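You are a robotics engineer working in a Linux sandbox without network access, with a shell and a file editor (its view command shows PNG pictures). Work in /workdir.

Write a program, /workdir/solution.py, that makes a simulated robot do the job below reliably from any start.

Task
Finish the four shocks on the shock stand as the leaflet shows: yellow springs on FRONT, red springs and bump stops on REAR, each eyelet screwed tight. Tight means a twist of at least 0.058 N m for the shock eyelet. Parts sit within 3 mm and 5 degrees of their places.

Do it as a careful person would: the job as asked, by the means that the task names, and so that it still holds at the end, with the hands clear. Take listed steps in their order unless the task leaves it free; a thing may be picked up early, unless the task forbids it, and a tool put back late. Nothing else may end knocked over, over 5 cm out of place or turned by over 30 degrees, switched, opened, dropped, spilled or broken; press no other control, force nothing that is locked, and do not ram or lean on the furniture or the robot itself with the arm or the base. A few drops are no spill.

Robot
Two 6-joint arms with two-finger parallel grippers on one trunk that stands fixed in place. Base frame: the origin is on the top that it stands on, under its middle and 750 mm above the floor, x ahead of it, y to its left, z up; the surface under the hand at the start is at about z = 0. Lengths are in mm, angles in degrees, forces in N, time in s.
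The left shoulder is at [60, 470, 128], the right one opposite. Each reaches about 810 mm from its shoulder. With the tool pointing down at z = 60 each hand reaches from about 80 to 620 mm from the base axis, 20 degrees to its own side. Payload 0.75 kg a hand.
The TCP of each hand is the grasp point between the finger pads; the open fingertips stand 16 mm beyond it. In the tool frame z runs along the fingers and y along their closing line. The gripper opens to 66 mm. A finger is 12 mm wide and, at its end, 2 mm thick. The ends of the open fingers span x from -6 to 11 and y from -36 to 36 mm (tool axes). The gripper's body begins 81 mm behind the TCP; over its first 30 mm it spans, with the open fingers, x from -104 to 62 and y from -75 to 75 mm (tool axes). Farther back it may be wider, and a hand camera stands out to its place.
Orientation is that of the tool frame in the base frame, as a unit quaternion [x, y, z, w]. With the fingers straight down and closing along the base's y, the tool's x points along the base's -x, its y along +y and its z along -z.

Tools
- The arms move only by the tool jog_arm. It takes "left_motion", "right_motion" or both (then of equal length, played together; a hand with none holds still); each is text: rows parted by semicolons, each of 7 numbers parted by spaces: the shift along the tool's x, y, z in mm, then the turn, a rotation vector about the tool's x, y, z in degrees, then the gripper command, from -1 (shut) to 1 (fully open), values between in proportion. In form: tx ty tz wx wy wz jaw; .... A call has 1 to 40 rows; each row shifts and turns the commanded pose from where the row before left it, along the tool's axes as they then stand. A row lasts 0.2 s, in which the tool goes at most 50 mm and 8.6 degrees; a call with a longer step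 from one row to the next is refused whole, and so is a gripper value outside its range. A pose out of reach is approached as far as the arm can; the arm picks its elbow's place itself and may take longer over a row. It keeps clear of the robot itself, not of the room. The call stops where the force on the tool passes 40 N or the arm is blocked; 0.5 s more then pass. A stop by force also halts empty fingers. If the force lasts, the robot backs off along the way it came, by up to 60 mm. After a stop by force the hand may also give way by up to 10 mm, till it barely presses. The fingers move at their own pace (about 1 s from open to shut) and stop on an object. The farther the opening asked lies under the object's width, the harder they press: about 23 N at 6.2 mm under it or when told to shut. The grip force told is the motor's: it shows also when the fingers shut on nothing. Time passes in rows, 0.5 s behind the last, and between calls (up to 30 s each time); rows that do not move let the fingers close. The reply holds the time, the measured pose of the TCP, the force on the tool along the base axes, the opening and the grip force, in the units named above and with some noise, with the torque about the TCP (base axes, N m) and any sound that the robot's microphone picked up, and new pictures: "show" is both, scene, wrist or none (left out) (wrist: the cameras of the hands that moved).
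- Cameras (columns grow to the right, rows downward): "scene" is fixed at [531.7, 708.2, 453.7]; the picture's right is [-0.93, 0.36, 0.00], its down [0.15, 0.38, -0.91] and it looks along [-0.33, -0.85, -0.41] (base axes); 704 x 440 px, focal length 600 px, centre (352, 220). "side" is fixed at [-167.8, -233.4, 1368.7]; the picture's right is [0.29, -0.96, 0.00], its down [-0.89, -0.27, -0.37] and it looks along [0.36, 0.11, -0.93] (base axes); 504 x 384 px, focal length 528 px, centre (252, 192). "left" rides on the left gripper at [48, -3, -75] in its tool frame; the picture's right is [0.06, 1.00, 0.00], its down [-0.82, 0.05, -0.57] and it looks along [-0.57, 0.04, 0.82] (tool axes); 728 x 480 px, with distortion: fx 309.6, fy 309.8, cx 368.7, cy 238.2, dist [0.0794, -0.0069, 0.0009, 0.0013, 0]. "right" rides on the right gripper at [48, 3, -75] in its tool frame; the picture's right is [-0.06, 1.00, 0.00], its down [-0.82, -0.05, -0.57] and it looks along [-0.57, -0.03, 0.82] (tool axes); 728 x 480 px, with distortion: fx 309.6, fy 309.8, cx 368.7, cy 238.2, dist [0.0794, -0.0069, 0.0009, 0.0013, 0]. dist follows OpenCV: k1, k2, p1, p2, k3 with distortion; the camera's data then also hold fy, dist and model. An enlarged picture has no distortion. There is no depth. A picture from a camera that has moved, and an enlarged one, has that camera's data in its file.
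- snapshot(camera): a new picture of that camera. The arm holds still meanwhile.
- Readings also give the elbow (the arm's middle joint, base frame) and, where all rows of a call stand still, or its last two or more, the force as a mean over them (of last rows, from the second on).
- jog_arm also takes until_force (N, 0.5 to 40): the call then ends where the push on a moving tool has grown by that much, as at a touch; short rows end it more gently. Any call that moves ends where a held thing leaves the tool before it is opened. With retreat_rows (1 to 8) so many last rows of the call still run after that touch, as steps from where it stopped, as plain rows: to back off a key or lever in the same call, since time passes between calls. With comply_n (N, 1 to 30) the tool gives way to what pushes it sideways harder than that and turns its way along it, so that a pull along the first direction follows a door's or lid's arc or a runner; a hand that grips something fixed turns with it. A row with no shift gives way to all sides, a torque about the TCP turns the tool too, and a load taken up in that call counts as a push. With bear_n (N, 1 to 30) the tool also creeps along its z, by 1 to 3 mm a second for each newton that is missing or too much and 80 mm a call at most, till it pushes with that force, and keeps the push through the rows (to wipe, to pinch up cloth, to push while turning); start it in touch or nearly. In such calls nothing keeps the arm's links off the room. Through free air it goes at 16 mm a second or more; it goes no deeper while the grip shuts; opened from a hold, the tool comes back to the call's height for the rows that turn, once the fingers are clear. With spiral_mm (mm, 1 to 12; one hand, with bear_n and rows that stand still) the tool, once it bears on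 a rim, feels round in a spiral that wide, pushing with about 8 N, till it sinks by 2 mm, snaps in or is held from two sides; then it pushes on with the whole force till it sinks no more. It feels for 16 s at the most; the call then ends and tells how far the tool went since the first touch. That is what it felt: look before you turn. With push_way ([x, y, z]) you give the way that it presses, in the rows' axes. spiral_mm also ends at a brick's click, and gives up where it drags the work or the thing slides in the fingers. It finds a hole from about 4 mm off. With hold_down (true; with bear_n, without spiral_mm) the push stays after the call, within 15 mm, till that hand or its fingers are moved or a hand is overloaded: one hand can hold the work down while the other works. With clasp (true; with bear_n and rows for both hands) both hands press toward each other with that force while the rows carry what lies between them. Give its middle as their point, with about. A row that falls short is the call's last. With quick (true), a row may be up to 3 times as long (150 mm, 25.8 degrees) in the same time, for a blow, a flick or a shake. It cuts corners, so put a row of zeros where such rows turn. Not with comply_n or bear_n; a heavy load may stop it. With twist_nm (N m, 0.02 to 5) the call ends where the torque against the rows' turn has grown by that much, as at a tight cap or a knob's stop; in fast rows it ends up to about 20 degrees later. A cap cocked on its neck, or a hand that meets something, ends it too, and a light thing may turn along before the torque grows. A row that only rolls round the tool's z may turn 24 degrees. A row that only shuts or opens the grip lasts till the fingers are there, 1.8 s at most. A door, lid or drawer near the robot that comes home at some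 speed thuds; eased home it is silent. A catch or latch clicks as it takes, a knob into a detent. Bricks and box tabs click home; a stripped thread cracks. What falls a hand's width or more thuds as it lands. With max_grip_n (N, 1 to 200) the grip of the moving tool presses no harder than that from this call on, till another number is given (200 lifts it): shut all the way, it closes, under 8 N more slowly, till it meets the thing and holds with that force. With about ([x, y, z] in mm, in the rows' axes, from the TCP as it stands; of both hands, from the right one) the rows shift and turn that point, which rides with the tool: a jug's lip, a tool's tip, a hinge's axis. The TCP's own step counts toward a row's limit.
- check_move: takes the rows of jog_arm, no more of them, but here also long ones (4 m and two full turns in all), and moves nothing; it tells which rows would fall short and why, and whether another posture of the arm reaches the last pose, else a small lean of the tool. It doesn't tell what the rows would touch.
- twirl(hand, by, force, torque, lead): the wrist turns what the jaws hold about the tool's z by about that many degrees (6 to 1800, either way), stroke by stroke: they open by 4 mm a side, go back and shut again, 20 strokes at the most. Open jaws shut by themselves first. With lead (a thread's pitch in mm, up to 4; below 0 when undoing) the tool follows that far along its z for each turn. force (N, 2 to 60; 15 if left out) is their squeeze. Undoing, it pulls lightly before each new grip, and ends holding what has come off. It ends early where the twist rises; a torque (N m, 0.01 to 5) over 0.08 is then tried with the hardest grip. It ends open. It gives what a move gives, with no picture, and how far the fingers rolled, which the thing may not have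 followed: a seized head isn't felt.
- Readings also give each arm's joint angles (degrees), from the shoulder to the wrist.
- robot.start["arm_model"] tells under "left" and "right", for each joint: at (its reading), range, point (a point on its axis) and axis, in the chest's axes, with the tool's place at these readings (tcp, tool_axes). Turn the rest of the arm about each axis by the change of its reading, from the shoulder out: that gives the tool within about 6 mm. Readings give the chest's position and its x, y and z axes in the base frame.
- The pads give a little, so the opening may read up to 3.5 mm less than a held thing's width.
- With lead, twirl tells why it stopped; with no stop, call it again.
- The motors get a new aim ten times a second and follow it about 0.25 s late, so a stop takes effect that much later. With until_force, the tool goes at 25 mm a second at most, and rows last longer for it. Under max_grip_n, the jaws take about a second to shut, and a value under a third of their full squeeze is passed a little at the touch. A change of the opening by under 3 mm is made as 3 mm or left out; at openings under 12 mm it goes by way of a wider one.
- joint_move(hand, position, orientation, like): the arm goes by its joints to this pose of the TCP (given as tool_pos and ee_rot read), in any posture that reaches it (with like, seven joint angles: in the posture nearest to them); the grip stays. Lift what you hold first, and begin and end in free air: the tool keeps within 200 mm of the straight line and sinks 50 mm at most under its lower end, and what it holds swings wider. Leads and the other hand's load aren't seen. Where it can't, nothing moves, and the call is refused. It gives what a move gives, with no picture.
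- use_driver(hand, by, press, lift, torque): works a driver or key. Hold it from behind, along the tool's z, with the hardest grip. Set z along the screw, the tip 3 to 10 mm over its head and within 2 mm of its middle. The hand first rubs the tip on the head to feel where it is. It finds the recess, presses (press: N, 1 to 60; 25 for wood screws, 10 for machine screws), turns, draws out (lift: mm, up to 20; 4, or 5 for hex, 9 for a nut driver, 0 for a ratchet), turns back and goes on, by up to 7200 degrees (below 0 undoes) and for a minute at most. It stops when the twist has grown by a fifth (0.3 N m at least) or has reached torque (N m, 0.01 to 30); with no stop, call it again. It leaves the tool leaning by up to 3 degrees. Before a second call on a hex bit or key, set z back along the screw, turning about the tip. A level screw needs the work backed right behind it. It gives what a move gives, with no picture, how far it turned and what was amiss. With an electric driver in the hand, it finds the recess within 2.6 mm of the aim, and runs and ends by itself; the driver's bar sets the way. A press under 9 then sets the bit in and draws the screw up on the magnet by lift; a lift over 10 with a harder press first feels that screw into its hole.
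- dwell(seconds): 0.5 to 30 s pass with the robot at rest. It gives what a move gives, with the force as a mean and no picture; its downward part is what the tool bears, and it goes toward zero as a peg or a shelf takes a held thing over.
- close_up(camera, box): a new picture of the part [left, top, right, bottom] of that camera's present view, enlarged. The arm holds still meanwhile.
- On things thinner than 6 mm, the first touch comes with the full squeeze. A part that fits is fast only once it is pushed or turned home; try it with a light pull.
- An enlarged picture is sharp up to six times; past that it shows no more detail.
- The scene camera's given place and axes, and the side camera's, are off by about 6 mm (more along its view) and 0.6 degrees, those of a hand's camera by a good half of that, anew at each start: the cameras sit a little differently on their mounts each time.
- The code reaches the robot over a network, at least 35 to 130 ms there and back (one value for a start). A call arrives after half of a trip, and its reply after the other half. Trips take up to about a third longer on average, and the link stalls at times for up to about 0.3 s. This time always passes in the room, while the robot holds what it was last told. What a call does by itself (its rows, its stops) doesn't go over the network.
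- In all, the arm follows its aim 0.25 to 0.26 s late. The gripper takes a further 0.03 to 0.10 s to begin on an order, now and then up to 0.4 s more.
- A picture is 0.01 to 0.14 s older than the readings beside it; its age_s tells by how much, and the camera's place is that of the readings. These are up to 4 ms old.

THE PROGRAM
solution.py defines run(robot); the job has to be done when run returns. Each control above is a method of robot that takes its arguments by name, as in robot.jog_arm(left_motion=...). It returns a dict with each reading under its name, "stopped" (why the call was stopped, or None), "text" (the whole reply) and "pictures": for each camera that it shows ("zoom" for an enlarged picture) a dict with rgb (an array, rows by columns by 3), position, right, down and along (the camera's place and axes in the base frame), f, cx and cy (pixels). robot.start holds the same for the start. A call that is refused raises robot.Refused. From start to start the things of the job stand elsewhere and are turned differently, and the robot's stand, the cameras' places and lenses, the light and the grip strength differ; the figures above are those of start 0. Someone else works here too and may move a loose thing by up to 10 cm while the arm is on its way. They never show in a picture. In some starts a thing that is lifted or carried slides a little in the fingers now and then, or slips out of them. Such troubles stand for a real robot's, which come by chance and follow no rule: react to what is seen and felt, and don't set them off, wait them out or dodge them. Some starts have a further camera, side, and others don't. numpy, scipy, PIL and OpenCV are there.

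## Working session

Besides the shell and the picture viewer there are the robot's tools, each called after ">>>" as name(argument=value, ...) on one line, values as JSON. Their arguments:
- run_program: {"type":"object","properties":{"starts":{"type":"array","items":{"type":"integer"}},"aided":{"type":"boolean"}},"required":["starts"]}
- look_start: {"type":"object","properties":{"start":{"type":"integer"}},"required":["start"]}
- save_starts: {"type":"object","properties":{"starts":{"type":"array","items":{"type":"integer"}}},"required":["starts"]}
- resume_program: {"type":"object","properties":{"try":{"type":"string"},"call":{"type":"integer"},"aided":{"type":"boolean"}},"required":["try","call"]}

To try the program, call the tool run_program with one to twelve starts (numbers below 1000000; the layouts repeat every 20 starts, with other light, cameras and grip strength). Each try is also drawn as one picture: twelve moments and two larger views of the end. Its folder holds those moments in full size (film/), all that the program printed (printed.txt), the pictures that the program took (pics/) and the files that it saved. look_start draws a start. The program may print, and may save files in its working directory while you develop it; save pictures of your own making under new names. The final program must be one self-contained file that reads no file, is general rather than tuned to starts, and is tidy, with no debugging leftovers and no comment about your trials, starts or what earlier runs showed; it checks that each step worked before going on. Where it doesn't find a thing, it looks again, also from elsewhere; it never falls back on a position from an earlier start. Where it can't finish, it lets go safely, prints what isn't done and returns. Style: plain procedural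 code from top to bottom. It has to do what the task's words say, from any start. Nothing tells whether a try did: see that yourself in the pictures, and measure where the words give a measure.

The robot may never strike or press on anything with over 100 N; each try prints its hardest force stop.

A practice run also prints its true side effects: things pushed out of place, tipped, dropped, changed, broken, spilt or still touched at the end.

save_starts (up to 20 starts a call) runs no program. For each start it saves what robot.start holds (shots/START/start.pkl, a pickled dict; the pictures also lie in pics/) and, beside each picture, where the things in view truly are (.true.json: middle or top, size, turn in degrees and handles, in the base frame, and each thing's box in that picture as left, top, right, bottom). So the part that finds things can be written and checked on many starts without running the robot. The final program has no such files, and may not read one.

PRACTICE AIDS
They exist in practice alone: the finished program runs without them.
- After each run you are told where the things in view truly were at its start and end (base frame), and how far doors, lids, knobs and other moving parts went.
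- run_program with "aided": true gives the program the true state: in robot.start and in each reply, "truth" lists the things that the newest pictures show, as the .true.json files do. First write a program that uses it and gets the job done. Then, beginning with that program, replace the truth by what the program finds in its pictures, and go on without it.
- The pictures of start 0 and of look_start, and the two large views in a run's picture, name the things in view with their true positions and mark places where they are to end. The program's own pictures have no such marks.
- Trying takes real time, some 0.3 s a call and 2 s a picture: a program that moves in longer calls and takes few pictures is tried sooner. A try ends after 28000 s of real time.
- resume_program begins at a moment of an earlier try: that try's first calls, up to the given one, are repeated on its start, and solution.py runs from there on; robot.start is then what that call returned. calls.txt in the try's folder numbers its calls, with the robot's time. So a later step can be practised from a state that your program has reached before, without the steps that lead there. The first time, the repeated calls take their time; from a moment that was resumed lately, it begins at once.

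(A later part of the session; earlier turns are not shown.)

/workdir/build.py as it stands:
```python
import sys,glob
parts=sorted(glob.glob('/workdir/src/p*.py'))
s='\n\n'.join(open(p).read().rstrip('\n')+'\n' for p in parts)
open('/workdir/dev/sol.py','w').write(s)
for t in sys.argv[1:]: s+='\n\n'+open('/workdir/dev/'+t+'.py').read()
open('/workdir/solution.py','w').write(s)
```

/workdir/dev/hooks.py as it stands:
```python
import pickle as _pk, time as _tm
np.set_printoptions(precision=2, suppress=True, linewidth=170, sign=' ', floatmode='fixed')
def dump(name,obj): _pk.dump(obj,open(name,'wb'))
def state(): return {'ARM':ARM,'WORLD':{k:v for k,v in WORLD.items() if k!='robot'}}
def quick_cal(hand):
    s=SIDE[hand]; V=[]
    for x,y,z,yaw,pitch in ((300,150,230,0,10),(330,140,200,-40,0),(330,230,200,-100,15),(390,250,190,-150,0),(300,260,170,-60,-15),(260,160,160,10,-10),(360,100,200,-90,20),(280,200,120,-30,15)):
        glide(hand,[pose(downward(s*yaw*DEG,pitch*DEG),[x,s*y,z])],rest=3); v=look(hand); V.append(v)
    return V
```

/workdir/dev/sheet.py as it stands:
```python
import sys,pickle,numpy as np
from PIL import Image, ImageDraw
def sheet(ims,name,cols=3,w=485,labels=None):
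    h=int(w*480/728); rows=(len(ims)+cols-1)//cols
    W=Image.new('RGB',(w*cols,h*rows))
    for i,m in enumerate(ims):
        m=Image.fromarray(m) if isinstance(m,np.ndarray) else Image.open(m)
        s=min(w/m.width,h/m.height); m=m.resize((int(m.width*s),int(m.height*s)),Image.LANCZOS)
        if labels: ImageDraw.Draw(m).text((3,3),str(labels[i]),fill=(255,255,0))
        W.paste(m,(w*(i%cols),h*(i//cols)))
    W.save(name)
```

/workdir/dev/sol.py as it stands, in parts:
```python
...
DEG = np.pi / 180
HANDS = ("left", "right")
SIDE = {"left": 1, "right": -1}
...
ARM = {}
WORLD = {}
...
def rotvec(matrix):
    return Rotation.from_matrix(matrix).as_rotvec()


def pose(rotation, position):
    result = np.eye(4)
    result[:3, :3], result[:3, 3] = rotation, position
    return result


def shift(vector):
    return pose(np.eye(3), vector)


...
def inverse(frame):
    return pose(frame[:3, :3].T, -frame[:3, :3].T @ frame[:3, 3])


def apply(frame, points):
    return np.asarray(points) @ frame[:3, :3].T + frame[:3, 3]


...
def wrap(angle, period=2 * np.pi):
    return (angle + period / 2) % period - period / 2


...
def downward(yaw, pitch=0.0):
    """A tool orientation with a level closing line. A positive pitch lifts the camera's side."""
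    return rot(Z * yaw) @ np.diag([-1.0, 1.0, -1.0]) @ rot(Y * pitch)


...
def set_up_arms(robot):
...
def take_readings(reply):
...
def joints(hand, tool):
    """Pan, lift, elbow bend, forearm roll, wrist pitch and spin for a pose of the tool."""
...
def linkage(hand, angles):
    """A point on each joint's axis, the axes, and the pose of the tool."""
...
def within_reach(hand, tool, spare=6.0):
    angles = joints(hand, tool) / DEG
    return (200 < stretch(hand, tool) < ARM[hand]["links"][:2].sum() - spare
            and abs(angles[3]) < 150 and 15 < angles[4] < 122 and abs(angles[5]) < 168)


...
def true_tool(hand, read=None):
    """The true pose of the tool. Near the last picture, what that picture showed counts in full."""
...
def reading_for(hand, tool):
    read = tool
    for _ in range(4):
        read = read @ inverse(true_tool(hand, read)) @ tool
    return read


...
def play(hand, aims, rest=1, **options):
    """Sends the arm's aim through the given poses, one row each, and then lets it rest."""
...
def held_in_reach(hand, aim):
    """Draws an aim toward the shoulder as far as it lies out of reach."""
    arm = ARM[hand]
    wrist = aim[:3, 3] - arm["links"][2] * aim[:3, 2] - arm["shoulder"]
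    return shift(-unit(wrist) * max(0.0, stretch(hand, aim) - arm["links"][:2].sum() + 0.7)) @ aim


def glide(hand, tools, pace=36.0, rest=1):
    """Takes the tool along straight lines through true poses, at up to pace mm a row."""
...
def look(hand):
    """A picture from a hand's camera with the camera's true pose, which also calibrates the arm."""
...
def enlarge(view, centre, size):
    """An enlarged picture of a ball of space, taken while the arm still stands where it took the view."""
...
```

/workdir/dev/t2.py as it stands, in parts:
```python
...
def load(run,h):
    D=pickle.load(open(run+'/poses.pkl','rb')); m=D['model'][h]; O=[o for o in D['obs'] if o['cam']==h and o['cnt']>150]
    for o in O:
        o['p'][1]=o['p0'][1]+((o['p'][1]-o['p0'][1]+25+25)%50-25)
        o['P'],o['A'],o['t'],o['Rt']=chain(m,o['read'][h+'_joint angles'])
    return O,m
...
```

>>> run_program(starts=[0])

```text
start 0: the program ran to its end; ended at 127 s after 62 calls; force stops 0; side effects: none; picture: runs/009_start0/film.png
truly, at the start (base frame, mm): preload collar middle [323.0, 152.0, 21.0], turned -65.0 degrees; short spring middle [430.0, 143.0, 47.0], turned -90.0 degrees; spring cup middle [465.0, 4.0, 22.0], turned -97.0 degrees; preload collar middle [512.0, -398.0, 5.0], turned 167.0 degrees; short spring middle [437.0, -215.0, 47.0], turned -131.0 degrees; spring cup middle [379.0, -405.0, 6.0], turned 147.0 degrees; preload collar middle [384.0, 96.0, 21.0], turned -44.0 degrees; long spring middle [430.0, 85.0, 54.0], turned -90.0 degrees; spring cup middle [213.0, 78.0, 22.0], turned -136.0 degrees; bump stop middle [448.0, 203.0, 22.0], turned -176.0 degrees; preload collar middle [176.0, -328.0, 5.0], turned -117.0 degrees; long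 spring middle [430.0, -293.0, 54.0], turned -90.0 degrees; spring cup middle [343.0, -254.0, 22.0], turned 84.0 degrees; bump stop middle [430.0, -351.0, 22.0], turned -90.0 degrees; shock eyelet middle [270.0, 201.0, 30.0], turned -90.0 degrees; shock eyelet middle [270.0, -351.0, 30.0], turned -90.0 degrees
truly, at the end (base frame, mm): preload collar middle [323.0, 152.0, 21.0], turned -65.0 degrees; short spring middle [430.0, 143.0, 47.0], turned -90.0 degrees; spring cup middle [465.0, 4.0, 22.0], turned -97.0 degrees; preload collar middle [512.0, -398.0, 5.0], turned 167.0 degrees; short spring middle [437.0, -215.0, 47.0], turned -131.0 degrees; spring cup middle [379.0, -405.0, 6.0], turned 147.0 degrees; preload collar middle [384.0, 96.0, 21.0], turned -44.0 degrees; long spring middle [430.0, 85.0, 54.0], turned -90.0 degrees; spring cup middle [213.0, 78.0, 22.0], turned -136.0 degrees; bump stop middle [448.0, 203.0, 22.0], turned -176.0 degrees; preload collar middle [176.0, -328.0, 5.0], turned -117.0 degrees; long spring middle [430.0, -293.0, 54.0], turned -90.0 degrees; spring cup middle [343.0, -254.0, 22.0], turned 84.0 degrees; bump stop middle [430.0, -351.0, 22.0], turned -90.0 degrees; shock eyelet middle [270.0, 201.0, 30.0], turned -90.0 degrees; shock eyelet middle [270.0, -351.0, 30.0], turned -90.0 degrees
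[350.8, -106.4, 200.5] [-0.335, 0.942, -0.002, -0.002] [51.4, 21.9, 0.0, 65.0, -0.1, 93.5, 12.2]
2rows [-0.26 -0.29  0.23 -0.14  0.12 -0.21] [ 0.06  0.14  0.41  0.11  0.34  0.09] [ 0.60  0.48  1.64] creep [ 0.00  0.40  0.20]
5rows [-0.33 -0.32  0.39 -0.22 -0.04 -0.20] [ 0.06  0.21  0.35  0.13  0.25  0.14] [ 0.42  0.62  0.50] creep [-0.10  0.30  0.00]
1row [-0.15 -0.18  0.09 -0.19  0.16 -0.29] [ 0.11  0.22  0.32  0.09  0.24  0.15] [ 0.56  1.02  0.97] creep [ 0.00  0.30  0.10]
10rows [-0.43 -0.37  0.35 -0.24  0.07 -0.27] [ 0.09  0.18  0.25  0.13  0.20  0.15] [ 0.59  0.68  0.51] creep [ 0.00  0.40  0.10]
wrist2 [-0.31 -0.38  0.41 -0.23 -0.42 -0.15] [ 0.06  0.04  0.16  0.12  0.10  0.08] [ 0.68  0.47  0.88]
wrist5 [-0.23 -0.35  0.69 -0.22 -0.46 -0.07] [ 0.02  0.03  0.13  0.16  0.10  0.05] [ 0.79  0.52  0.63]
lift [ 0.20  0.00 -1.10] [-0.02  0.02  0.18  0.00 -0.20 -0.02] [2.1, 1.5, 2.0]
lift [ 0.50 -0.10 -1.50] [ 0.01  0.01  0.27 -0.16 -0.32  0.12] [1.1, 1.5, 2.6]
lift [-0.90 -1.50 -2.20] [-0.00  0.04  0.35 -0.06  0.18  0.10] [-1.7, -1.9, -0.2]
lift [-0.40 -1.00 -4.80] [ 0.04  0.36  0.35 -0.19  0.08  0.15] [-2.3, -3.5, -1.3]
lift [-0.50  0.00 -8.00] [ 0.03  0.83  0.23  0.04  0.12  0.03] [-4.0, -4.7, -1.7]
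lift [-0.20  0.10 -9.20] [ 0.05  0.93  0.30 -0.05  0.01  0.05] [-2.3, -3.1, -0.3]
lift [  0.10   0.20 -13.10] [ 0.04  1.64 -0.08 -0.09  0.50  0.15] [-5.1, -5.3, -1.6]
lift [  0.50   0.40 -14.40] [ 0.06  1.78 -0.05 -0.19  0.39  0.17] [-2.7, -4.3, -1.7]
```

```bash
cd /workdir; cat > dev/e2.py <<'E'
def jmove(hand,qs,rest=3):
    return play(hand,[linkage(hand,q)[2] for q in qs],rest)
def run(robot):
    set_up_arms(robot); hand='right'; a=ARM[hand]
    print(robot.start['pictures']['right']['right'],robot.start['pictures']['right']['position'])
    glide('left',[pose(downward(-30*DEG),[220,370,260])])
    T=pose(downward(40*DEG,0),[350,-103,200])
    r=glide(hand,[T],rest=8)
    def show(tag,r): print(tag,r['right_tool_pos'],r['right_joint angles'],r['right_elbow'],r['right_ft_force'],r['clock'])
    show('start',r)
    for i in range(3): show('zero',robot.jog_arm(right_motion='0 0 0 0 0 0 1'))
    for i in range(6): show('tiny',robot.jog_arm(right_motion='0 0 %f 0 0 0 1'%(0.02*(-1)**i)))
    for i in range(6): show('spin',robot.jog_arm(right_motion='0 0 0 0 0 %f 1'%(2*(-1)**i)))
    for i in range(10): show('down',robot.jog_arm(right_motion='0 0 0.5 0 0 0 1'))
    for i in range(6): show('down2',robot.jog_arm(right_motion='0 0 3 0 0 0 1'))
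E
python3 build.py hooks e2
```

```text
(no output)
```

>>> run_program(starts=[0])

```text
start 0: the program ran to its end; ended at 30 s after 33 calls; force stops 0; side effects: none; picture: runs/010_start0/film.png
truly, at the start (base frame, mm): preload collar middle [323.0, 152.0, 21.0], turned -65.0 degrees; short spring middle [430.0, 143.0, 47.0], turned -90.0 degrees; spring cup middle [465.0, 4.0, 22.0], turned -97.0 degrees; preload collar middle [512.0, -398.0, 5.0], turned 167.0 degrees; short spring middle [437.0, -215.0, 47.0], turned -131.0 degrees; spring cup middle [379.0, -405.0, 6.0], turned 147.0 degrees; preload collar middle [384.0, 96.0, 21.0], turned -44.0 degrees; long spring middle [430.0, 85.0, 54.0], turned -90.0 degrees; spring cup middle [213.0, 78.0, 22.0], turned -136.0 degrees; bump stop middle [448.0, 203.0, 22.0], turned -176.0 degrees; preload collar middle [176.0, -328.0, 5.0], turned -117.0 degrees; long spring middle [430.0, -293.0, 54.0], turned -90.0 degrees; spring cup middle [343.0, -254.0, 22.0], turned 84.0 degrees; bump stop middle [430.0, -351.0, 22.0], turned -90.0 degrees; shock eyelet middle [270.0, 201.0, 30.0], turned -90.0 degrees; shock eyelet middle [270.0, -351.0, 30.0], turned -90.0 degrees
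truly, at the end (base frame, mm): preload collar middle [323.0, 152.0, 21.0], turned -65.0 degrees; short spring middle [430.0, 143.0, 47.0], turned -90.0 degrees; spring cup middle [465.0, 4.0, 22.0], turned -97.0 degrees; preload collar middle [512.0, -398.0, 5.0], turned 167.0 degrees; short spring middle [437.0, -215.0, 47.0], turned -131.0 degrees; spring cup middle [379.0, -405.0, 6.0], turned 147.0 degrees; preload collar middle [384.0, 96.0, 21.0], turned -44.0 degrees; long spring middle [430.0, 85.0, 54.0], turned -90.0 degrees; spring cup middle [213.0, 78.0, 22.0], turned -136.0 degrees; bump stop middle [448.0, 203.0, 22.0], turned -176.0 degrees; preload collar middle [176.0, -328.0, 5.0], turned -117.0 degrees; long spring middle [430.0, -293.0, 54.0], turned -90.0 degrees; spring cup middle [343.0, -254.0, 22.0], turned 84.0 degrees; bump stop middle [430.0, -351.0, 22.0], turned -90.0 degrees; shock eyelet middle [270.0, 201.0, 30.0], turned -90.0 degrees; shock eyelet middle [270.0, -351.0, 30.0], turned -90.0 degrees
5.0, 200.7] [51.4, 22.0, 0.0, 64.8, -0.1, 93.3, 13.1] [165.0, -339.1, 384.1] [-1.0, -0.9, -1.3] 14.0
spin [351.9, -104.5, 200.9] [51.4, 22.0, 0.0, 64.8, -0.1, 93.0, 12.2] [165.0, -339.1, 384.1] [1.3, 1.3, 1.1] 14.7
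spin [350.8, -105.1, 200.8] [51.4, 22.1, 0.0, 64.7, 0.1, 93.5, 13.2] [165.0, -339.1, 384.1] [-2.4, -5.8, -2.0] 15.5
spin [351.0, -104.7, 200.9] [51.4, 22.1, 0.0, 64.7, 0.1, 93.3, 12.1] [165.0, -339.1, 384.1] [-2.0, -1.7, -0.4] 16.3
spin [350.8, -105.3, 200.9] [51.4, 22.1, 0.0, 64.7, 0.0, 93.5, 13.3] [165.0, -339.1, 384.1] [-3.2, -5.2, -2.8] 17.1
spin [351.1, -105.0, 200.9] [51.4, 22.1, 0.0, 64.7, 0.0, 93.4, 11.9] [165.0, -339.1, 384.1] [-1.7, -2.4, -1.1] 17.8
down [351.0, -104.3, 200.6] [51.5, 22.1, 0.0, 64.7, 0.0, 93.3, 11.9] [165.0, -339.1, 384.1] [-0.7, -2.2, 0.5] 18.6
down [351.9, -103.7, 200.7] [51.5, 22.1, 0.0, 64.7, 0.0, 93.0, 11.9] [165.0, -339.1, 384.1] [0.2, -0.2, 0.9] 19.3
down [352.0, -103.5, 200.6] [51.5, 22.1, 0.0, 64.7, 0.0, 93.0, 11.8] [165.0, -339.1, 384.1] [0.1, 1.0, 2.4] 20.1
down [351.9, -103.6, 200.5] [51.5, 22.1, 0.0, 64.7, 0.0, 93.0, 11.8] [165.0, -339.1, 384.1] [1.5, 0.5, 1.1] 20.8
down [351.9, -103.5, 200.4] [51.5, 22.1, 0.0, 64.7, 0.0, 92.9, 11.8] [165.0, -339.1, 384.1] [1.0, 0.2, 2.5] 21.6
down [352.1, -103.2, 200.3] [51.5, 22.1, 0.0, 64.7, 0.0, 92.8, 11.8] [165.0, -339.1, 384.1] [-0.6, -1.7, 0.4] 22.3
down [352.1, -103.2, 200.2] [51.5, 22.1, 0.0, 64.8, 0.0, 92.8, 11.8] [164.8, -338.0, 384.1] [-0.5, -1.4, 0.3] 23.1
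down [352.3, -102.7, 199.0] [51.5, 22.1, 0.0, 65.0, 0.0, 92.5, 11.8] [164.8, -338.0, 384.1] [0.3, 1.2, 2.3] 23.8
down [352.2, -102.7, 198.9] [51.5, 22.1, 0.0, 65.0, 0.0, 92.5, 11.8] [164.8, -338.0, 384.1] [1.2, 1.1, 1.8] 24.6
down [352.2, -102.8, 198.7] [51.5, 22.1, 0.0, 65.0, 0.0, 92.5, 11.8] [164.8, -338.0, 384.1] [1.1, 1.4, 2.0] 25.3
down2 [351.8, -103.4, 193.5] [51.5, 22.1, 0.0, 66.0, 0.0, 91.7, 11.8] [164.9, -338.2, 383.2] [1.6, 2.6, 2.3] 26.1
down2 [352.0, -103.3, 191.2] [51.5, 22.1, 0.0, 66.5, 0.0, 91.2, 11.8] [164.9, -338.2, 383.2] [1.9, 1.6, 2.4] 26.8
down2 [352.0, -102.9, 188.7] [51.5, 22.1, 0.0, 66.9, 0.0, 90.7, 11.8] [164.9, -338.2, 383.2] [1.7, 1.2, 2.5] 27.6
down2 [352.2, -103.0, 185.1] [51.5, 22.1, 0.0, 67.6, 0.0, 90.0, 11.8] [164.9, -338.2, 383.2] [1.8, 1.5, 2.0] 28.3
down2 [352.2, -102.9, 182.4] [51.5, 22.1, 0.0, 68.1, 0.0, 89.5, 11.8] [164.9, -338.2, 383.2] [1.2, 1.5, 1.6] 29.0
down2 [351.4, -103.4, 177.0] [51.5, 22.1, 0.0, 69.1, 0.0, 88.7, 11.8] [164.9, -338.2, 383.2] [3.1, 1.7, 1.3] 29.8
```

```bash
cd /workdir; head -13 runs/010_start0/printed.txt
```

```text
[ 0.06  1.00 -0.02] [ 270.60 -150.10  312.20]
start [351.5, -106.2, 200.4] [51.3, 22.0, 0.0, 64.9, -0.1, 93.4, 12.1] [165.0, -339.1, 384.1] [-3.0, -4.5, -2.1] 6.5
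zero [351.5, -106.1, 200.4] [51.3, 22.0, 0.0, 64.9, -0.1, 93.4, 12.1] [165.0, -339.1, 384.1] [-3.2, -4.4, -1.2] 7.3
zero [351.5, -106.0, 200.5] [51.4, 22.0, 0.0, 64.9, -0.1, 93.4, 12.0] [165.0, -339.1, 384.1] [-2.7, -4.0, -2.1] 8.0
zero [351.5, -105.9, 200.5] [51.4, 22.0, 0.0, 64.9, -0.1, 93.4, 12.0] [165.0, -339.1, 384.1] [-3.1, -3.7, -1.1] 8.8
tiny [351.5, -105.8, 200.5] [51.4, 22.0, 0.0, 64.8, -0.1, 93.4, 12.0] [165.0, -339.1, 384.1] [-3.4, -4.5, -1.9] 9.5
tiny [351.5, -105.7, 200.6] [51.4, 22.0, 0.0, 64.8, -0.1, 93.4, 12.0] [165.0, -339.1, 384.1] [-2.5, -3.1, -0.9] 10.3
tiny [351.3, -105.8, 200.8] [51.4, 22.0, 0.0, 64.8, -0.1, 93.4, 12.0] [165.0, -339.1, 384.1] [-2.1, -4.1, -1.8] 11.0
tiny [351.3, -105.7, 200.8] [51.4, 22.0, 0.0, 64.8, -0.1, 93.4, 12.0] [165.0, -339.1, 384.1] [-2.9, -3.4, -1.6] 11.8
tiny [351.3, -105.6, 200.8] [51.4, 22.0, 0.0, 64.8, -0.1, 93.4, 12.0] [165.0, -339.1, 384.1] [-2.3, -3.9, -1.2] 12.5
tiny [351.3, -105.5, 200.9] [51.4, 22.0, 0.0, 64.8, -0.1, 93.4, 12.0] [165.0, -339.1, 384.1] [-2.4, -3.0, -1.6] 13.2
spin [351.3, -105.0, 200.7] [51.4, 22.0, 0.0, 64.8, -0.1, 93.3, 13.1] [165.0, -339.1, 384.1] [-1.0, -0.9, -1.3] 14.0
spin [351.9, -104.5, 200.9] [51.4, 22.0, 0.0, 64.8, -0.1, 93.0, 12.2] [165.0, -339.1, 384.1] [1.3, 1.3, 1.1] 14.7
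```

```bash
cd /workdir; cat > dev/e2.py <<'E'
def run(robot):
    set_up_arms(robot); hand='right'; a=ARM[hand]
    glide('left',[pose(downward(-30*DEG),[220,370,260])])
    T=pose(downward(40*DEG,0),[350,-103,200])
    r=glide(hand,[T],rest=8)
    rest=';0 0 0 0 0 0 1'*5
    def go(v):
        r=robot.jog_arm(right_motion=' '.join('%f'%x for x in v)+' 1'+rest)
        return np.r_[r['right_tool_pos'],r['right_joint angles'][4:],r['right_mean force'],np.array(r['right_torque'])*10]
    for tag,v in (('spin.1',[0,0,0,0,0,.1]),('spin.5',[0,0,0,0,0,.5]),('spin2',[0,0,0,0,0,2]),('spin8',[0,0,0,0,0,8]),('tilt.1',[0,0,0,.1,0,0]),('tilt1',[0,0,0,1,0,0]),('z1',[0,0,1,0,0,0]),('z10',[0,0,10,0,0,0]),('y10',[0,10,0,0,0,0])):
        v=np.array(v); R=np.array([go(v*(-1)**i) for i in range(12)])[2:]
        print(tag,'diff',R[0::2].mean(0)-R[1::2].mean(0)); print('      sd',np.sqrt((R[0::2].var(0)+R[1::2].var(0))*5/8))
E
python3 build.py hooks e2
```

```text
(no output)
```

>>> run_program(starts=[0])

```text
start 0: the program ran to its end; ended at 195 s after 110 calls; force stops 0; side effects: none; picture: runs/011_start0/film.png
truly, at the start (base frame, mm): preload collar middle [323.0, 152.0, 21.0], turned -65.0 degrees; short spring middle [430.0, 143.0, 47.0], turned -90.0 degrees; spring cup middle [465.0, 4.0, 22.0], turned -97.0 degrees; preload collar middle [512.0, -398.0, 5.0], turned 167.0 degrees; short spring middle [437.0, -215.0, 47.0], turned -131.0 degrees; spring cup middle [379.0, -405.0, 6.0], turned 147.0 degrees; preload collar middle [384.0, 96.0, 21.0], turned -44.0 degrees; long spring middle [430.0, 85.0, 54.0], turned -90.0 degrees; spring cup middle [213.0, 78.0, 22.0], turned -136.0 degrees; bump stop middle [448.0, 203.0, 22.0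], turned -176.0 degrees; preload collar middle [176.0, -328.0, 5.0], turned -117.0 degrees; long spring middle [430.0, -293.0, 54.0], turned -90.0 degrees; spring cup middle [343.0, -254.0, 22.0], turned 84.0 degrees; bump stop middle [430.0, -351.0, 22.0], turned -90.0 degrees; shock eyelet middle [270.0, 201.0, 30.0], turned -90.0 degrees; shock eyelet middle [270.0, -351.0, 30.0], turned -90.0 degrees
truly, at the end (base frame, mm): preload collar middle [323.0, 152.0, 21.0], turned -65.0 degrees; short spring middle [430.0, 143.0, 47.0], turned -90.0 degrees; spring cup middle [465.0, 4.0, 22.0], turned -97.0 degrees; preload collar middle [512.0, -398.0, 5.0], turned 167.0 degrees; short spring middle [437.0, -215.0, 47.0], turned -131.0 degrees; spring cup middle [379.0, -405.0, 6.0], turned 147.0 degrees; preload collar middle [384.0, 96.0, 21.0], turned -44.0 degrees; long spring middle [430.0, 85.0, 54.0], turned -90.0 degrees; spring cup middle [213.0, 78.0, 22.0], turned -136.0 degrees; bump stop middle [448.0, 203.0, 22.0], turned -176.0 degrees; preload collar middle [176.0, -328.0, 5.0], turned -117.0 degrees; long spring middle [430.0, -293.0, 54.0], turned -90.0 degrees; spring cup middle [343.0, -254.0, 22.0], turned 84.0 degrees; bump stop middle [430.0, -351.0, 22.0], turned -90.0 degrees; shock eyelet middle [270.0, 201.0, 30.0], turned -90.0 degrees; shock eyelet middle [270.0, -351.0, 30.0], turned -90.0 degrees
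spin.1 diff [ 0.06 -0.10  0.02  0.00  0.00  0.00 -0.37 -0.36 -0.28 -0.08 -0.12 -0.12]
      sd [ 0.26  0.30  0.05  0.00  0.00  0.00  0.51  0.74  0.40  0.18  0.13  0.25]
spin.5 diff [ 0.12 -0.30 -0.02 -0.08  0.02  0.04 -0.74 -1.19 -0.59  0.20 -0.06  0.30]
      sd [ 0.26  0.35  0.24  0.10  0.03  0.06  1.03  1.44  0.79  0.54  0.36  0.32]
spin2 diff [-0.30 -0.48  0.20  0.00  0.18  1.14 -1.33 -1.93 -1.21  0.48 -0.18  0.94]
      sd [ 0.45  0.37  0.24  0.05  0.15  0.14  1.03  1.32  0.65  0.34  0.35  0.29]
spin8 diff [ 0.08  0.08 -0.10  0.00 -0.02  7.32 -0.05 -0.42 -0.26  0.46 -0.12  1.14]
      sd [ 0.15  0.43  0.17  0.05  0.16  0.16  1.89  2.38  1.40  0.44  0.42  0.11]
tilt.1 diff [-0.06 -0.06 -0.06  0.00  0.00  0.00  0.11  0.02 -0.09 -0.16 -0.16  0.14]
      sd [ 0.05  0.05  0.12  0.00  0.00  0.00  1.01  1.20  0.63  0.39  0.19  0.31]
tilt1 diff [ 1.70 -1.62  0.10 -0.62  0.06  0.00 -0.49 -1.40 -0.69  0.56  0.28  0.36]
      sd [ 0.66  0.40  0.29  0.11  0.07  0.08  0.94  1.10  0.76  0.33  0.21  0.18]
z1 diff [ 0.02  0.10  0.04  0.00 -0.04  0.00  1.08  1.22  1.14 -0.92  0.62 -0.16]
      sd [ 0.21  0.13  0.32  0.00  0.12  0.00  1.44  1.84  0.98  0.35  0.28  0.21]
z10 diff [ 1.28  1.44 -6.30  0.00 -1.74  0.00  4.41  5.54  3.84 -1.00  0.76 -0.04]
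      sd [ 0.53  0.34  1.81  0.00  0.20  0.00  0.52  0.62  0.13  0.20  0.13  0.21]
y10 diff [-3.70  2.82  0.56 -0.02  0.06  0.58 -3.52 -5.83 -2.84  0.58 -0.42  1.38]
      sd [ 0.83  0.51  0.58  0.03  0.07  0.13  1.06  1.40  0.75  0.31  0.28  0.14]
```

```bash
cd /workdir; cat runs/011_start0/printed.txt
```

```text
spin.1 diff [ 0.06 -0.10  0.02  0.00  0.00  0.00 -0.37 -0.36 -0.28 -0.08 -0.12 -0.12]
      sd [ 0.26  0.30  0.05  0.00  0.00  0.00  0.51  0.74  0.40  0.18  0.13  0.25]
spin.5 diff [ 0.12 -0.30 -0.02 -0.08  0.02  0.04 -0.74 -1.19 -0.59  0.20 -0.06  0.30]
      sd [ 0.26  0.35  0.24  0.10  0.03  0.06  1.03  1.44  0.79  0.54  0.36  0.32]
spin2 diff [-0.30 -0.48  0.20  0.00  0.18  1.14 -1.33 -1.93 -1.21  0.48 -0.18  0.94]
      sd [ 0.45  0.37  0.24  0.05  0.15  0.14  1.03  1.32  0.65  0.34  0.35  0.29]
spin8 diff [ 0.08  0.08 -0.10  0.00 -0.02  7.32 -0.05 -0.42 -0.26  0.46 -0.12  1.14]
      sd [ 0.15  0.43  0.17  0.05  0.16  0.16  1.89  2.38  1.40  0.44  0.42  0.11]
tilt.1 diff [-0.06 -0.06 -0.06  0.00  0.00  0.00  0.11  0.02 -0.09 -0.16 -0.16  0.14]
      sd [ 0.05  0.05  0.12  0.00  0.00  0.00  1.01  1.20  0.63  0.39  0.19  0.31]
tilt1 diff [ 1.70 -1.62  0.10 -0.62  0.06  0.00 -0.49 -1.40 -0.69  0.56  0.28  0.36]
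      sd [ 0.66  0.40  0.29  0.11  0.07  0.08  0.94  1.10  0.76  0.33  0.21  0.18]
z1 diff [ 0.02  0.10  0.04  0.00 -0.04  0.00  1.08  1.22  1.14 -0.92  0.62 -0.16]
      sd [ 0.21  0.13  0.32  0.00  0.12  0.00  1.44  1.84  0.98  0.35  0.28  0.21]
z10 diff [ 1.28  1.44 -6.30  0.00 -1.74  0.00  4.41  5.54  3.84 -1.00  0.76 -0.04]
      sd [ 0.53  0.34  1.81  0.00  0.20  0.00  0.52  0.62  0.13  0.20  0.13  0.21]
y10 diff [-3.70  2.82  0.56 -0.02  0.06  0.58 -3.52 -5.83 -2.84  0.58 -0.42  1.38]
      sd [ 0.83  0.51  0.58  0.03  0.07  0.13  1.06  1.40  0.75  0.31  0.28  0.14]
```

```bash
cd /workdir
cat > dev/e2.py <<'E'
FR=np.array([0.3,0.4,0.35,0.2,0.25,0.25])*DEG
def jac(hand,q,point):
    P,A,T=linkage(hand,q); return np.cross(A,point-P).T,A.T
def steer(hand,change,rows=2):
    a=ARM[hand]; q=joints(hand,a['read']); s=np.clip(change/(0.05*DEG),-1,1)
    aim=q+change-a['sag']+FR*s; q0=joints(hand,a['aim'])
    play(hand,[linkage(hand,q0+(aim-q0)*(k+1)/rows)[2] for k in range(rows)],1)
    q1=joints(hand,a['read']); moved=np.abs(change)>0.15*DEG
    a['sag']=a['sag']+0.25*(q1-q-change)*moved
def v1(hand,T,tol):
    a=ARM[hand]
    for n in range(15):
        q=joints(hand,a['read']); e=T[:3,3]-a['read'][:3,3]; w=rotvec(T[:3,:3]@a['read'][:3,:3].T)
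        if np.hypot(*e[:2])<tol and abs(e[2])<1.2 and np.linalg.norm(w)<1.0*DEG: break
        J,A=jac(hand,q,a['read'][:3,3])
        best=None
        for use in ([3],[4],[3,4],[1],[1,3,4],[0,4],[0,1,4],[0,3,4,5],[0,1,2,3,4,5]):
            M=np.r_[J[:2]/0.3,J[2:]/0.8,A/(0.6*DEG)][:,use]; b=np.r_[e[:2]/0.3,e[2]/0.8,w/(0.6*DEG)]
            x=np.linalg.lstsq(M,b,rcond=None)[0]; cost=np.sum((M@x-b)**2)+np.array([3,2,5,1.5,2,0.2])[use].sum()
            if best is None or cost<best[0]: c=np.zeros(6); c[use]=x; best=(cost,c)
        steer(hand,best[1])
    return n
def sink(hand,d):
    a=ARM[hand]; q=joints(hand,a['read']); J,A=jac(hand,q,a['read'][:3,3]); c=np.zeros(6); c[1]=-d/J[2,1]; steer(hand,c)
def v2(hand,T,tol):
    a=ARM[hand]; n=0
    for t in range(6):
        for h in (8,4,0):
            G=shift([0,0,h])@T; steer(hand,joints(hand,G)-joints(hand,a['read'])); n+=1
        e=T[:3,3]-a['read'][:3,3]
        if np.hypot(*e[:2])<tol and abs(e[2])<1.5: break
    return n
def run(robot):
    set_up_arms(robot); hand='right'; a=ARM[hand]
    glide('left',[pose(downward(-30*DEG),[220,370,260])]); rng=np.random.default_rng(0)
    for y in (-103,-20):
      for name in ('v1','v2'):
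        R=[]
        for i in range(10):
            T=pose(downward(40*DEG,0),[350,y,165]+rng.normal(size=3)*[2,2,0])
            glide(hand,[shift(rng.normal(size=3)*[10,5,0]+[0,-10,15])@T,shift([0,0,4])@T],rest=1)
            n=(v1 if name=='v1' else v2)(hand,T,0.5); p0=a['read'][:3,3]-T[:3,3]
            if name=='v1': sink(hand,4)
            else: steer(hand,joints(hand,shift([0,0,-4])@T)-joints(hand,a['read']))
            p=a['read'][:3,3]-T[:3,3]; R.append([n,np.hypot(*p0[:2]),*p,np.hypot(*p[:2])])
        R=np.array(R); print(y,name,'n',R[:,0],'\n   lat',R[:,5],'mean',R[:,1:].mean(0),'sd',R[:,2:5].std(0),a['sag']/DEG)
E
python3 build.py hooks e2
```

```text
(no output)
```

>>> run_program(starts=[0])

```text
start 0: the program ran to its end; ended at 580 s after 497 calls; force stops 0; side effects: none; picture: runs/012_start0/film.png
truly, at the start (base frame, mm): preload collar middle [323.0, 152.0, 21.0], turned -65.0 degrees; short spring middle [430.0, 143.0, 47.0], turned -90.0 degrees; spring cup middle [465.0, 4.0, 22.0], turned -97.0 degrees; preload collar middle [512.0, -398.0, 5.0], turned 167.0 degrees; short spring middle [437.0, -215.0, 47.0], turned -131.0 degrees; spring cup middle [379.0, -405.0, 6.0], turned 147.0 degrees; preload collar middle [384.0, 96.0, 21.0], turned -44.0 degrees; long spring middle [430.0, 85.0, 54.0], turned -90.0 degrees; spring cup middle [213.0, 78.0, 22.0], turned -136.0 degrees; bump stop middle [448.0, 203.0, 22.0], turned -176.0 degrees; preload collar middle [176.0, -328.0, 5.0], turned -117.0 degrees; long spring middle [430.0, -293.0, 54.0], turned -90.0 degrees; spring cup middle [343.0, -254.0, 22.0], turned 84.0 degrees; bump stop middle [430.0, -351.0, 22.0], turned -90.0 degrees; shock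 eyelet middle [270.0, 201.0, 30.0], turned -90.0 degrees; shock eyelet middle [270.0, -351.0, 30.0], turned -90.0 degrees
truly, at the end (base frame, mm): preload collar middle [323.0, 152.0, 21.0], turned -65.0 degrees; short spring middle [430.0, 143.0, 47.0], turned -90.0 degrees; spring cup middle [465.0, 4.0, 22.0], turned -97.0 degrees; preload collar middle [512.0, -398.0, 5.0], turned 167.0 degrees; short spring middle [437.0, -215.0, 47.0], turned -131.0 degrees; spring cup middle [379.0, -405.0, 6.0], turned 147.0 degrees; preload collar middle [384.0, 96.0, 21.0], turned -44.0 degrees; long spring middle [430.0, 85.0, 54.0], turned -90.0 degrees; spring cup middle [213.0, 78.0, 22.0], turned -136.0 degrees; bump stop middle [448.0, 203.0, 22.0], turned -176.0 degrees; preload collar middle [176.0, -328.0, 5.0], turned -117.0 degrees; long spring middle [430.0, -293.0, 54.0], turned -90.0 degrees; spring cup middle [343.0, -254.0, 22.0], turned 84.0 degrees; bump stop middle [430.0, -351.0, 22.0], turned -90.0 degrees; shock eyelet middle [270.0, 201.0, 30.0], turned -90.0 degrees; shock eyelet middle [270.0, -351.0, 30.0], turned -90.0 degrees
-103 v1 n [ 14.00   1.00  14.00   1.00   2.00  14.00   1.00   2.00   5.00   8.00] 
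   lat [ 0.27  0.99  2.61  0.79  0.21  4.34  0.63  1.34  0.33  0.22] mean [ 0.65  0.84  0.59 -2.69  1.17] sd [ 1.27  0.55  2.17] [-0.11 -0.13 -0.21  0.06  0.15 -0.07]
-103 v2 n [ 18.00   9.00  18.00  18.00  18.00   3.00   6.00   6.00   6.00  18.00] 
   lat [ 0.93  0.87  0.71  1.42  0.21  0.79  1.20  0.53  0.66  0.96] mean [ 0.69 -0.02  0.36 -3.75  0.83] sd [ 0.64  0.49  1.13] [-0.08  0.13 -0.21  0.02  0.36 -0.12]
-20 v1 n [ 14.00   8.00  13.00  14.00  14.00   4.00   2.00   1.00   2.00  14.00] 
   lat [ 2.79  1.35  2.06  1.79  1.62  0.38  0.94  0.45  1.09  0.53] mean [ 0.55  0.15  0.22 -3.86  1.30] sd [ 0.94  1.13  3.16] [-0.00  0.56 -1.35 -0.21  0.96 -0.17]
-20 v2 n [ 18.00  18.00  18.00  18.00   3.00  18.00   6.00  18.00  18.00   6.00] 
   lat [ 0.29  1.17  0.53  0.86  0.15  0.19  0.32  2.08  0.76  1.26] mean [ 0.58 -0.16  0.50 -5.79  0.76] sd [ 0.51  0.61  1.68] [-0.05  0.95 -1.27 -0.20  0.93 -0.03]
```

```bash
cd /workdir; cat >> dev/hooks.py <<'E'
import os
FR=np.array([0.3,0.4,0.35,0.2,0.25,0.25])*DEG
def sync(hand,T):
    r=reading_for(hand,T); take_readings(WORLD['robot'].joint_move(hand=hand,position=list(r[:3,3]),orientation=list(Rotation.from_matrix(r[:3,:3]).as_quat()))); ARM[hand]['aim']=r
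def start_no(): return int(os.getcwd().split('start')[-1].split('_')[0])
def cal(robot,hands=('right',)):
    set_up_arms(robot)
    for h in HANDS: sync(h,pose(downward(-SIDE[h]*30*DEG),[220,SIDE[h]*370,260]))
    for h in hands:
        f='/workdir/dev/cal/%d%s.pkl'%(start_no(),h)
        if os.path.exists(f):
            ARM[h]['errors'],ARM[h]['sightings'],WORLD['bold']=_pk.load(open(f,'rb'))
        else:
            quick_cal(h); dump(f,(ARM[h]['errors'],ARM[h]['sightings'],WORLD['bold']))
            if len(hands)>1: glide(h,[pose(downward(-SIDE[h]*30*DEG),[220,SIDE[h]*370,260])])
    return np.r_[wrap(WORLD['bold']-[0,25],50),0]
def steer(hand,T,rows=2,**o):
    a=ARM[hand]; q=joints(hand,a['read']); change=joints(hand,reading_for(hand,T))-q; s=np.clip(change/(0.08*DEG),-1,1)
    aim=q+change-a['sag']+FR*s; q0=joints(hand,a['aim'])
    return play(hand,[held_in_reach(hand,linkage(hand,q0+(aim-q0)*(k+1)/rows)[2]) for k in range(rows)],1,**o)
def err(hand,T):
    t=true_tool(hand); return np.r_[t[:3,3]-T[:3,3],rotvec(t[:3,:3]@T[:3,:3].T)/DEG]
def jaws(hand,o,rest=1,**k):
    ARM[hand]['opening']=o; return play(hand,[],rest,**k)
def show(tag,hand,T,r): print(tag,err(hand,T),np.array(r[hand+'_ft_force']),r[hand+'_finger_gap'],r[hand+'_grasp_force'],r['stopped'] or '')
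E
mkdir -p dev/cal; cat > dev/e3.py <<'E'
def up(T,h): return shift([0,0,h])@T
def run(robot):
    off=cal(robot); hand='right'; a=ARM[hand]; V=[]
    print('off',off)
    # bump stop
    P=np.array([430,-351,22.])+off; G=pose(downward(60*DEG),P+[0,0,13.5]); G=G@shift([-2.5,0,0])
    a['opening']=30; glide(hand,[up(G,150),up(G,30)]); v=look(hand); V.append(enlarge(v,P,50))
    for h in (20,12,6,0): r=steer(hand,up(G,h)); show('dn',hand,G,r)
    r=jaws(hand,0); show('shut',hand,G,r); r=jaws(hand,0); show('shut',hand,G,r)
    inhand=apply(inverse(true_tool(hand)),P); print('inhand',inhand); inhand[1]=0
    r=glide(hand,[up(G,25),up(G,170)]); show('lift',hand,G,r)
    S=np.array([350,-159,147+6.])+off; T=pose(downward(60*DEG),S)@shift(-inhand)
    glide(hand,[up(T,40),up(T,16)]); v=look(hand); V.append(enlarge(v,S,50))
    for h in (12,8,4,1.5): r=steer(hand,up(T,h)); show('ins',hand,T,r)
    v=look(hand); V.append(enlarge(v,S,40))
    for h in (-2,-5,-8,-12,-20,-30,-40,-45,-48): r=steer(hand,up(T,h)); show('ins%d'%h,hand,T,r)
    v=look(hand); V.append(enlarge(v,S-[0,0,45],50))
    r=jaws(hand,30); glide(hand,[up(T,40)]); v=look(hand); V.append(enlarge(v,S-[0,0,35],70))
    dump('V.pkl',V)
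E
python3 build.py hooks e3
cat > dev/vs.py <<'E'
import sys,pickle,glob; sys.path.insert(0,'/workdir/dev')
from sheet import sheet
d=sorted(glob.glob('/workdir/runs/*'))[-1] if len(sys.argv)<2 or sys.argv[1]=='-' else glob.glob('/workdir/runs/'+sys.argv[1]+'*')[0]
V=pickle.load(open(d+'/V.pkl','rb')); cols=int(sys.argv[2]) if len(sys.argv)>2 else 3
sheet([v['rgb'] for v in V],'/workdir/v/a.png',cols,1400//cols,list(range(len(V))))
E
```

```text
(no output)
```

>>> run_program(starts=[0])

```text
start 0: the program ran to its end; ended at 72 s after 52 calls; force stops 0; side effects: none; picture: runs/013_start0/film.png
truly, at the start (base frame, mm): preload collar middle [323.0, 152.0, 21.0], turned -65.0 degrees; short spring middle [430.0, 143.0, 47.0], turned -90.0 degrees; spring cup middle [465.0, 4.0, 22.0], turned -97.0 degrees; preload collar middle [512.0, -398.0, 5.0], turned 167.0 degrees; short spring middle [437.0, -215.0, 47.0], turned -131.0 degrees; spring cup middle [379.0, -405.0, 6.0], turned 147.0 degrees; preload collar middle [384.0, 96.0, 21.0], turned -44.0 degrees; long spring middle [430.0, 85.0, 54.0], turned -90.0 degrees; spring cup middle [213.0, 78.0, 22.0], turned -136.0 degrees; bump stop middle [448.0, 203.0, 22.0], turned -176.0 degrees; preload collar middle [176.0, -328.0, 5.0], turned -117.0 degrees; long spring middle [430.0, -293.0, 54.0], turned -90.0 degrees; spring cup middle [343.0, -254.0, 22.0], turned 84.0 degrees; bump stop middle [430.0, -351.0, 22.0], turned -90.0 degrees; shock eyelet middle [270.0, 201.0, 30.0], turned -90.0 degrees; shock eyelet middle [270.0, -351.0, 30.0], turned -90.0 degrees
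truly, at the end (base frame, mm): preload collar middle [323.0, 152.0, 21.0], turned -65.0 degrees; short spring middle [430.0, 143.0, 47.0], turned -90.0 degrees; spring cup middle [465.0, 4.0, 22.0], turned -97.0 degrees; preload collar middle [512.0, -398.0, 5.0], turned 167.0 degrees; short spring middle [436.0, -215.0, 47.0], turned -132.0 degrees; spring cup middle [379.0, -405.0, 6.0], turned 147.0 degrees; preload collar middle [384.0, 96.0, 21.0], turned -44.0 degrees; long spring middle [430.0, 85.0, 54.0], turned -90.0 degrees; spring cup middle [213.0, 78.0, 22.0], turned -136.0 degrees; bump stop middle [448.0, 203.0, 22.0], turned -176.0 degrees; preload collar middle [176.0, -328.0, 5.0], turned -117.0 degrees; long spring middle [429.0, -293.0, 54.0], turned -90.0 degrees; spring cup middle [342.0, -254.0, 22.0], turned 83.0 degrees; bump stop middle [349.0, -159.0, 108.0], turned -98.0 degrees; shock eyelet middle [270.0, 201.0, 30.0], turned -90.0 degrees; shock eyelet middle [269.0, -351.0, 30.0], turned -90.0 degrees
off [ 0.00  5.00  0.00]
dn [-3.88 -0.64 11.64 -0.22  1.08  0.23] [ 0.40 -0.40  1.80] 30.0 0.0 
dn [-0.28 -0.36  9.47 -0.10 -0.04  0.13] [ 1.40  0.60  0.70] 30.0 0.0 
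dn [-3.78 -0.75 -1.84 -0.27  0.93 -0.14] [ 0.20  0.00  1.20] 30.0 0.2 
dn [-0.98 -0.47 -2.62 -0.07  0.12 -0.04] [-0.30  0.10  1.10] 30.0 0.1 
shut [-0.09 -1.66 -2.62 -0.37 -0.06  0.11] [ 0.00 -0.30  0.10] 9.5 22.7 
shut [-0.09 -1.66 -2.72 -0.37 -0.06  0.11] [-1.40  0.30  0.80] 9.5 23.1 
inhand [  0.96   0.80  10.78]
lift [ -2.60  -1.89 154.38  -0.81   2.20  -0.03] [ 0.40  0.40 -2.20] 9.5 23.0 
ins [-0.92 -0.24  6.58 -0.57  0.46 -0.01] [ 2.40  2.20  1.90] 9.5 23.1 
ins [-1.12 -0.44  3.08 -0.57  0.46 -0.01] [ 1.60  2.20  2.00] 9.5 23.1 
ins [-0.93 -0.74 -0.01 -0.51  0.36 -0.02] [ 1.30  2.30  2.00] 9.5 22.8 
ins [-0.43 -0.54 -0.50 -0.30  0.22 -0.02] [ 0.40  1.00  1.50] 9.5 22.9 
ins-2 [ 0.27 -0.75 -4.94 -0.06  0.09 -0.13] [ 2.90  1.80  2.00] 9.2 23.1 
ins-5 [ 0.26 -0.05 -8.74 -0.32  0.07 -0.03] [ 0.90  0.50  2.80] 10.8 22.9 
ins-8 [  0.06  -0.75 -13.54  -0.32   0.07   0.02] [ 3.70  3.80  1.60] 11.3 23.4 
ins-12 [  0.06  -0.75 -13.64  -0.32   0.07   0.02] [-1.60 -2.30 -0.70] 11.3 22.7 
ins-20 [ -0.07  -0.55 -26.44  -0.44   0.27  -0.06] [ 2.60  1.00  3.10] 11.3 23.5 
ins-30 [  0.12  -0.36 -31.83  -0.22   0.13   0.09] [ 2.10  1.90  2.40] 11.3 22.7 
ins-40 [ -0.21  -0.67 -45.01  -0.23   0.12   0.07] [ 1.20  1.20  5.80] 11.3 22.9 
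ins-45 [ -0.11  -0.67 -45.01  -0.23   0.12   0.07] [  2.00   1.40  10.20] 11.3 22.2 
ins-48 [ -0.12  -0.67 -45.11  -0.06  -0.17   0.06] [-3.10 -4.20 15.20] 11.3 23.2
```

```bash
cd /workdir; head -12 runs/013_start0/printed.txt; python3 dev/vs.py
```

```text
off [ 0.00  5.00  0.00]
dn [-3.88 -0.64 11.64 -0.22  1.08  0.23] [ 0.40 -0.40  1.80] 30.0 0.0 
dn [-0.28 -0.36  9.47 -0.10 -0.04  0.13] [ 1.40  0.60  0.70] 30.0 0.0 
dn [-3.78 -0.75 -1.84 -0.27  0.93 -0.14] [ 0.20  0.00  1.20] 30.0 0.2 
dn [-0.98 -0.47 -2.62 -0.07  0.12 -0.04] [-0.30  0.10  1.10] 30.0 0.1 
shut [-0.09 -1.66 -2.62 -0.37 -0.06  0.11] [ 0.00 -0.30  0.10] 9.5 22.7 
shut [-0.09 -1.66 -2.72 -0.37 -0.06  0.11] [-1.40  0.30  0.80] 9.5 23.1 
inhand [  0.96   0.80  10.78]
lift [ -2.60  -1.89 154.38  -0.81   2.20  -0.03] [ 0.40  0.40 -2.20] 9.5 23.0 
ins [-0.92 -0.24  6.58 -0.57  0.46 -0.01] [ 2.40  2.20  1.90] 9.5 23.1 
ins [-1.12 -0.44  3.08 -0.57  0.46 -0.01] [ 1.60  2.20  2.00] 9.5 23.1 
ins [-0.93 -0.74 -0.01 -0.51  0.36 -0.02] [ 1.30  2.30  2.00] 9.5 22.8 
```

View /workdir/v/a.png

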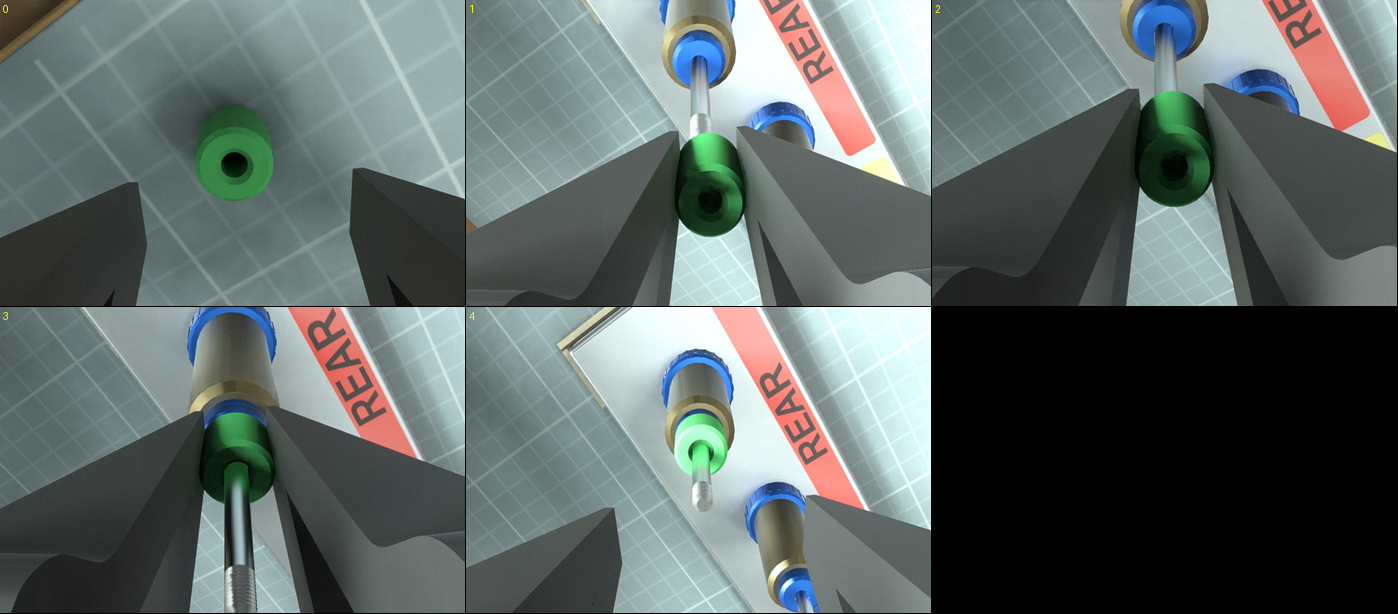

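```bash
cd /workdir
cat >> dev/hooks.py <<'E'
LOG=[]
_play=play
def play(hand,aims,rest=1,**o):
    q0=joints(hand,ARM[hand]['read']); r=_play(hand,aims,rest,**o)
    LOG.append((hand,q0,joints(hand,ARM[hand]['aim']),joints(hand,ARM[hand]['read']),len(aims),rest)); return r
def up(T,h): return shift([0,0,h])@T
E
cat > dev/e4.py <<'E'
def run(robot):
    off=cal(robot); hand='right'; a=ARM[hand]; rng=np.random.default_rng(start_no())
    for i in range(45):
        while True:
            T=pose(downward(rng.uniform(-100,140)*DEG,rng.uniform(-35,35)*DEG*(i%2)),[rng.uniform(200,520),rng.uniform(-400,0),rng.uniform(200,260)])
            if within_reach(hand,T): break
        glide(hand,[T],rest=1)
        for k in range(3):
            q=joints(hand,a['aim']); d=rng.choice([-1,1],6)*rng.uniform(0.6,2,6)*DEG
            if q[2]+d[2]>0.15: play(hand,[linkage(hand,q+d*(j+1)/2)[2] for j in range(2)],1)
    dump('log.pkl',(LOG,state()))
E
python3 build.py hooks e4
```

```text
(no output)
```

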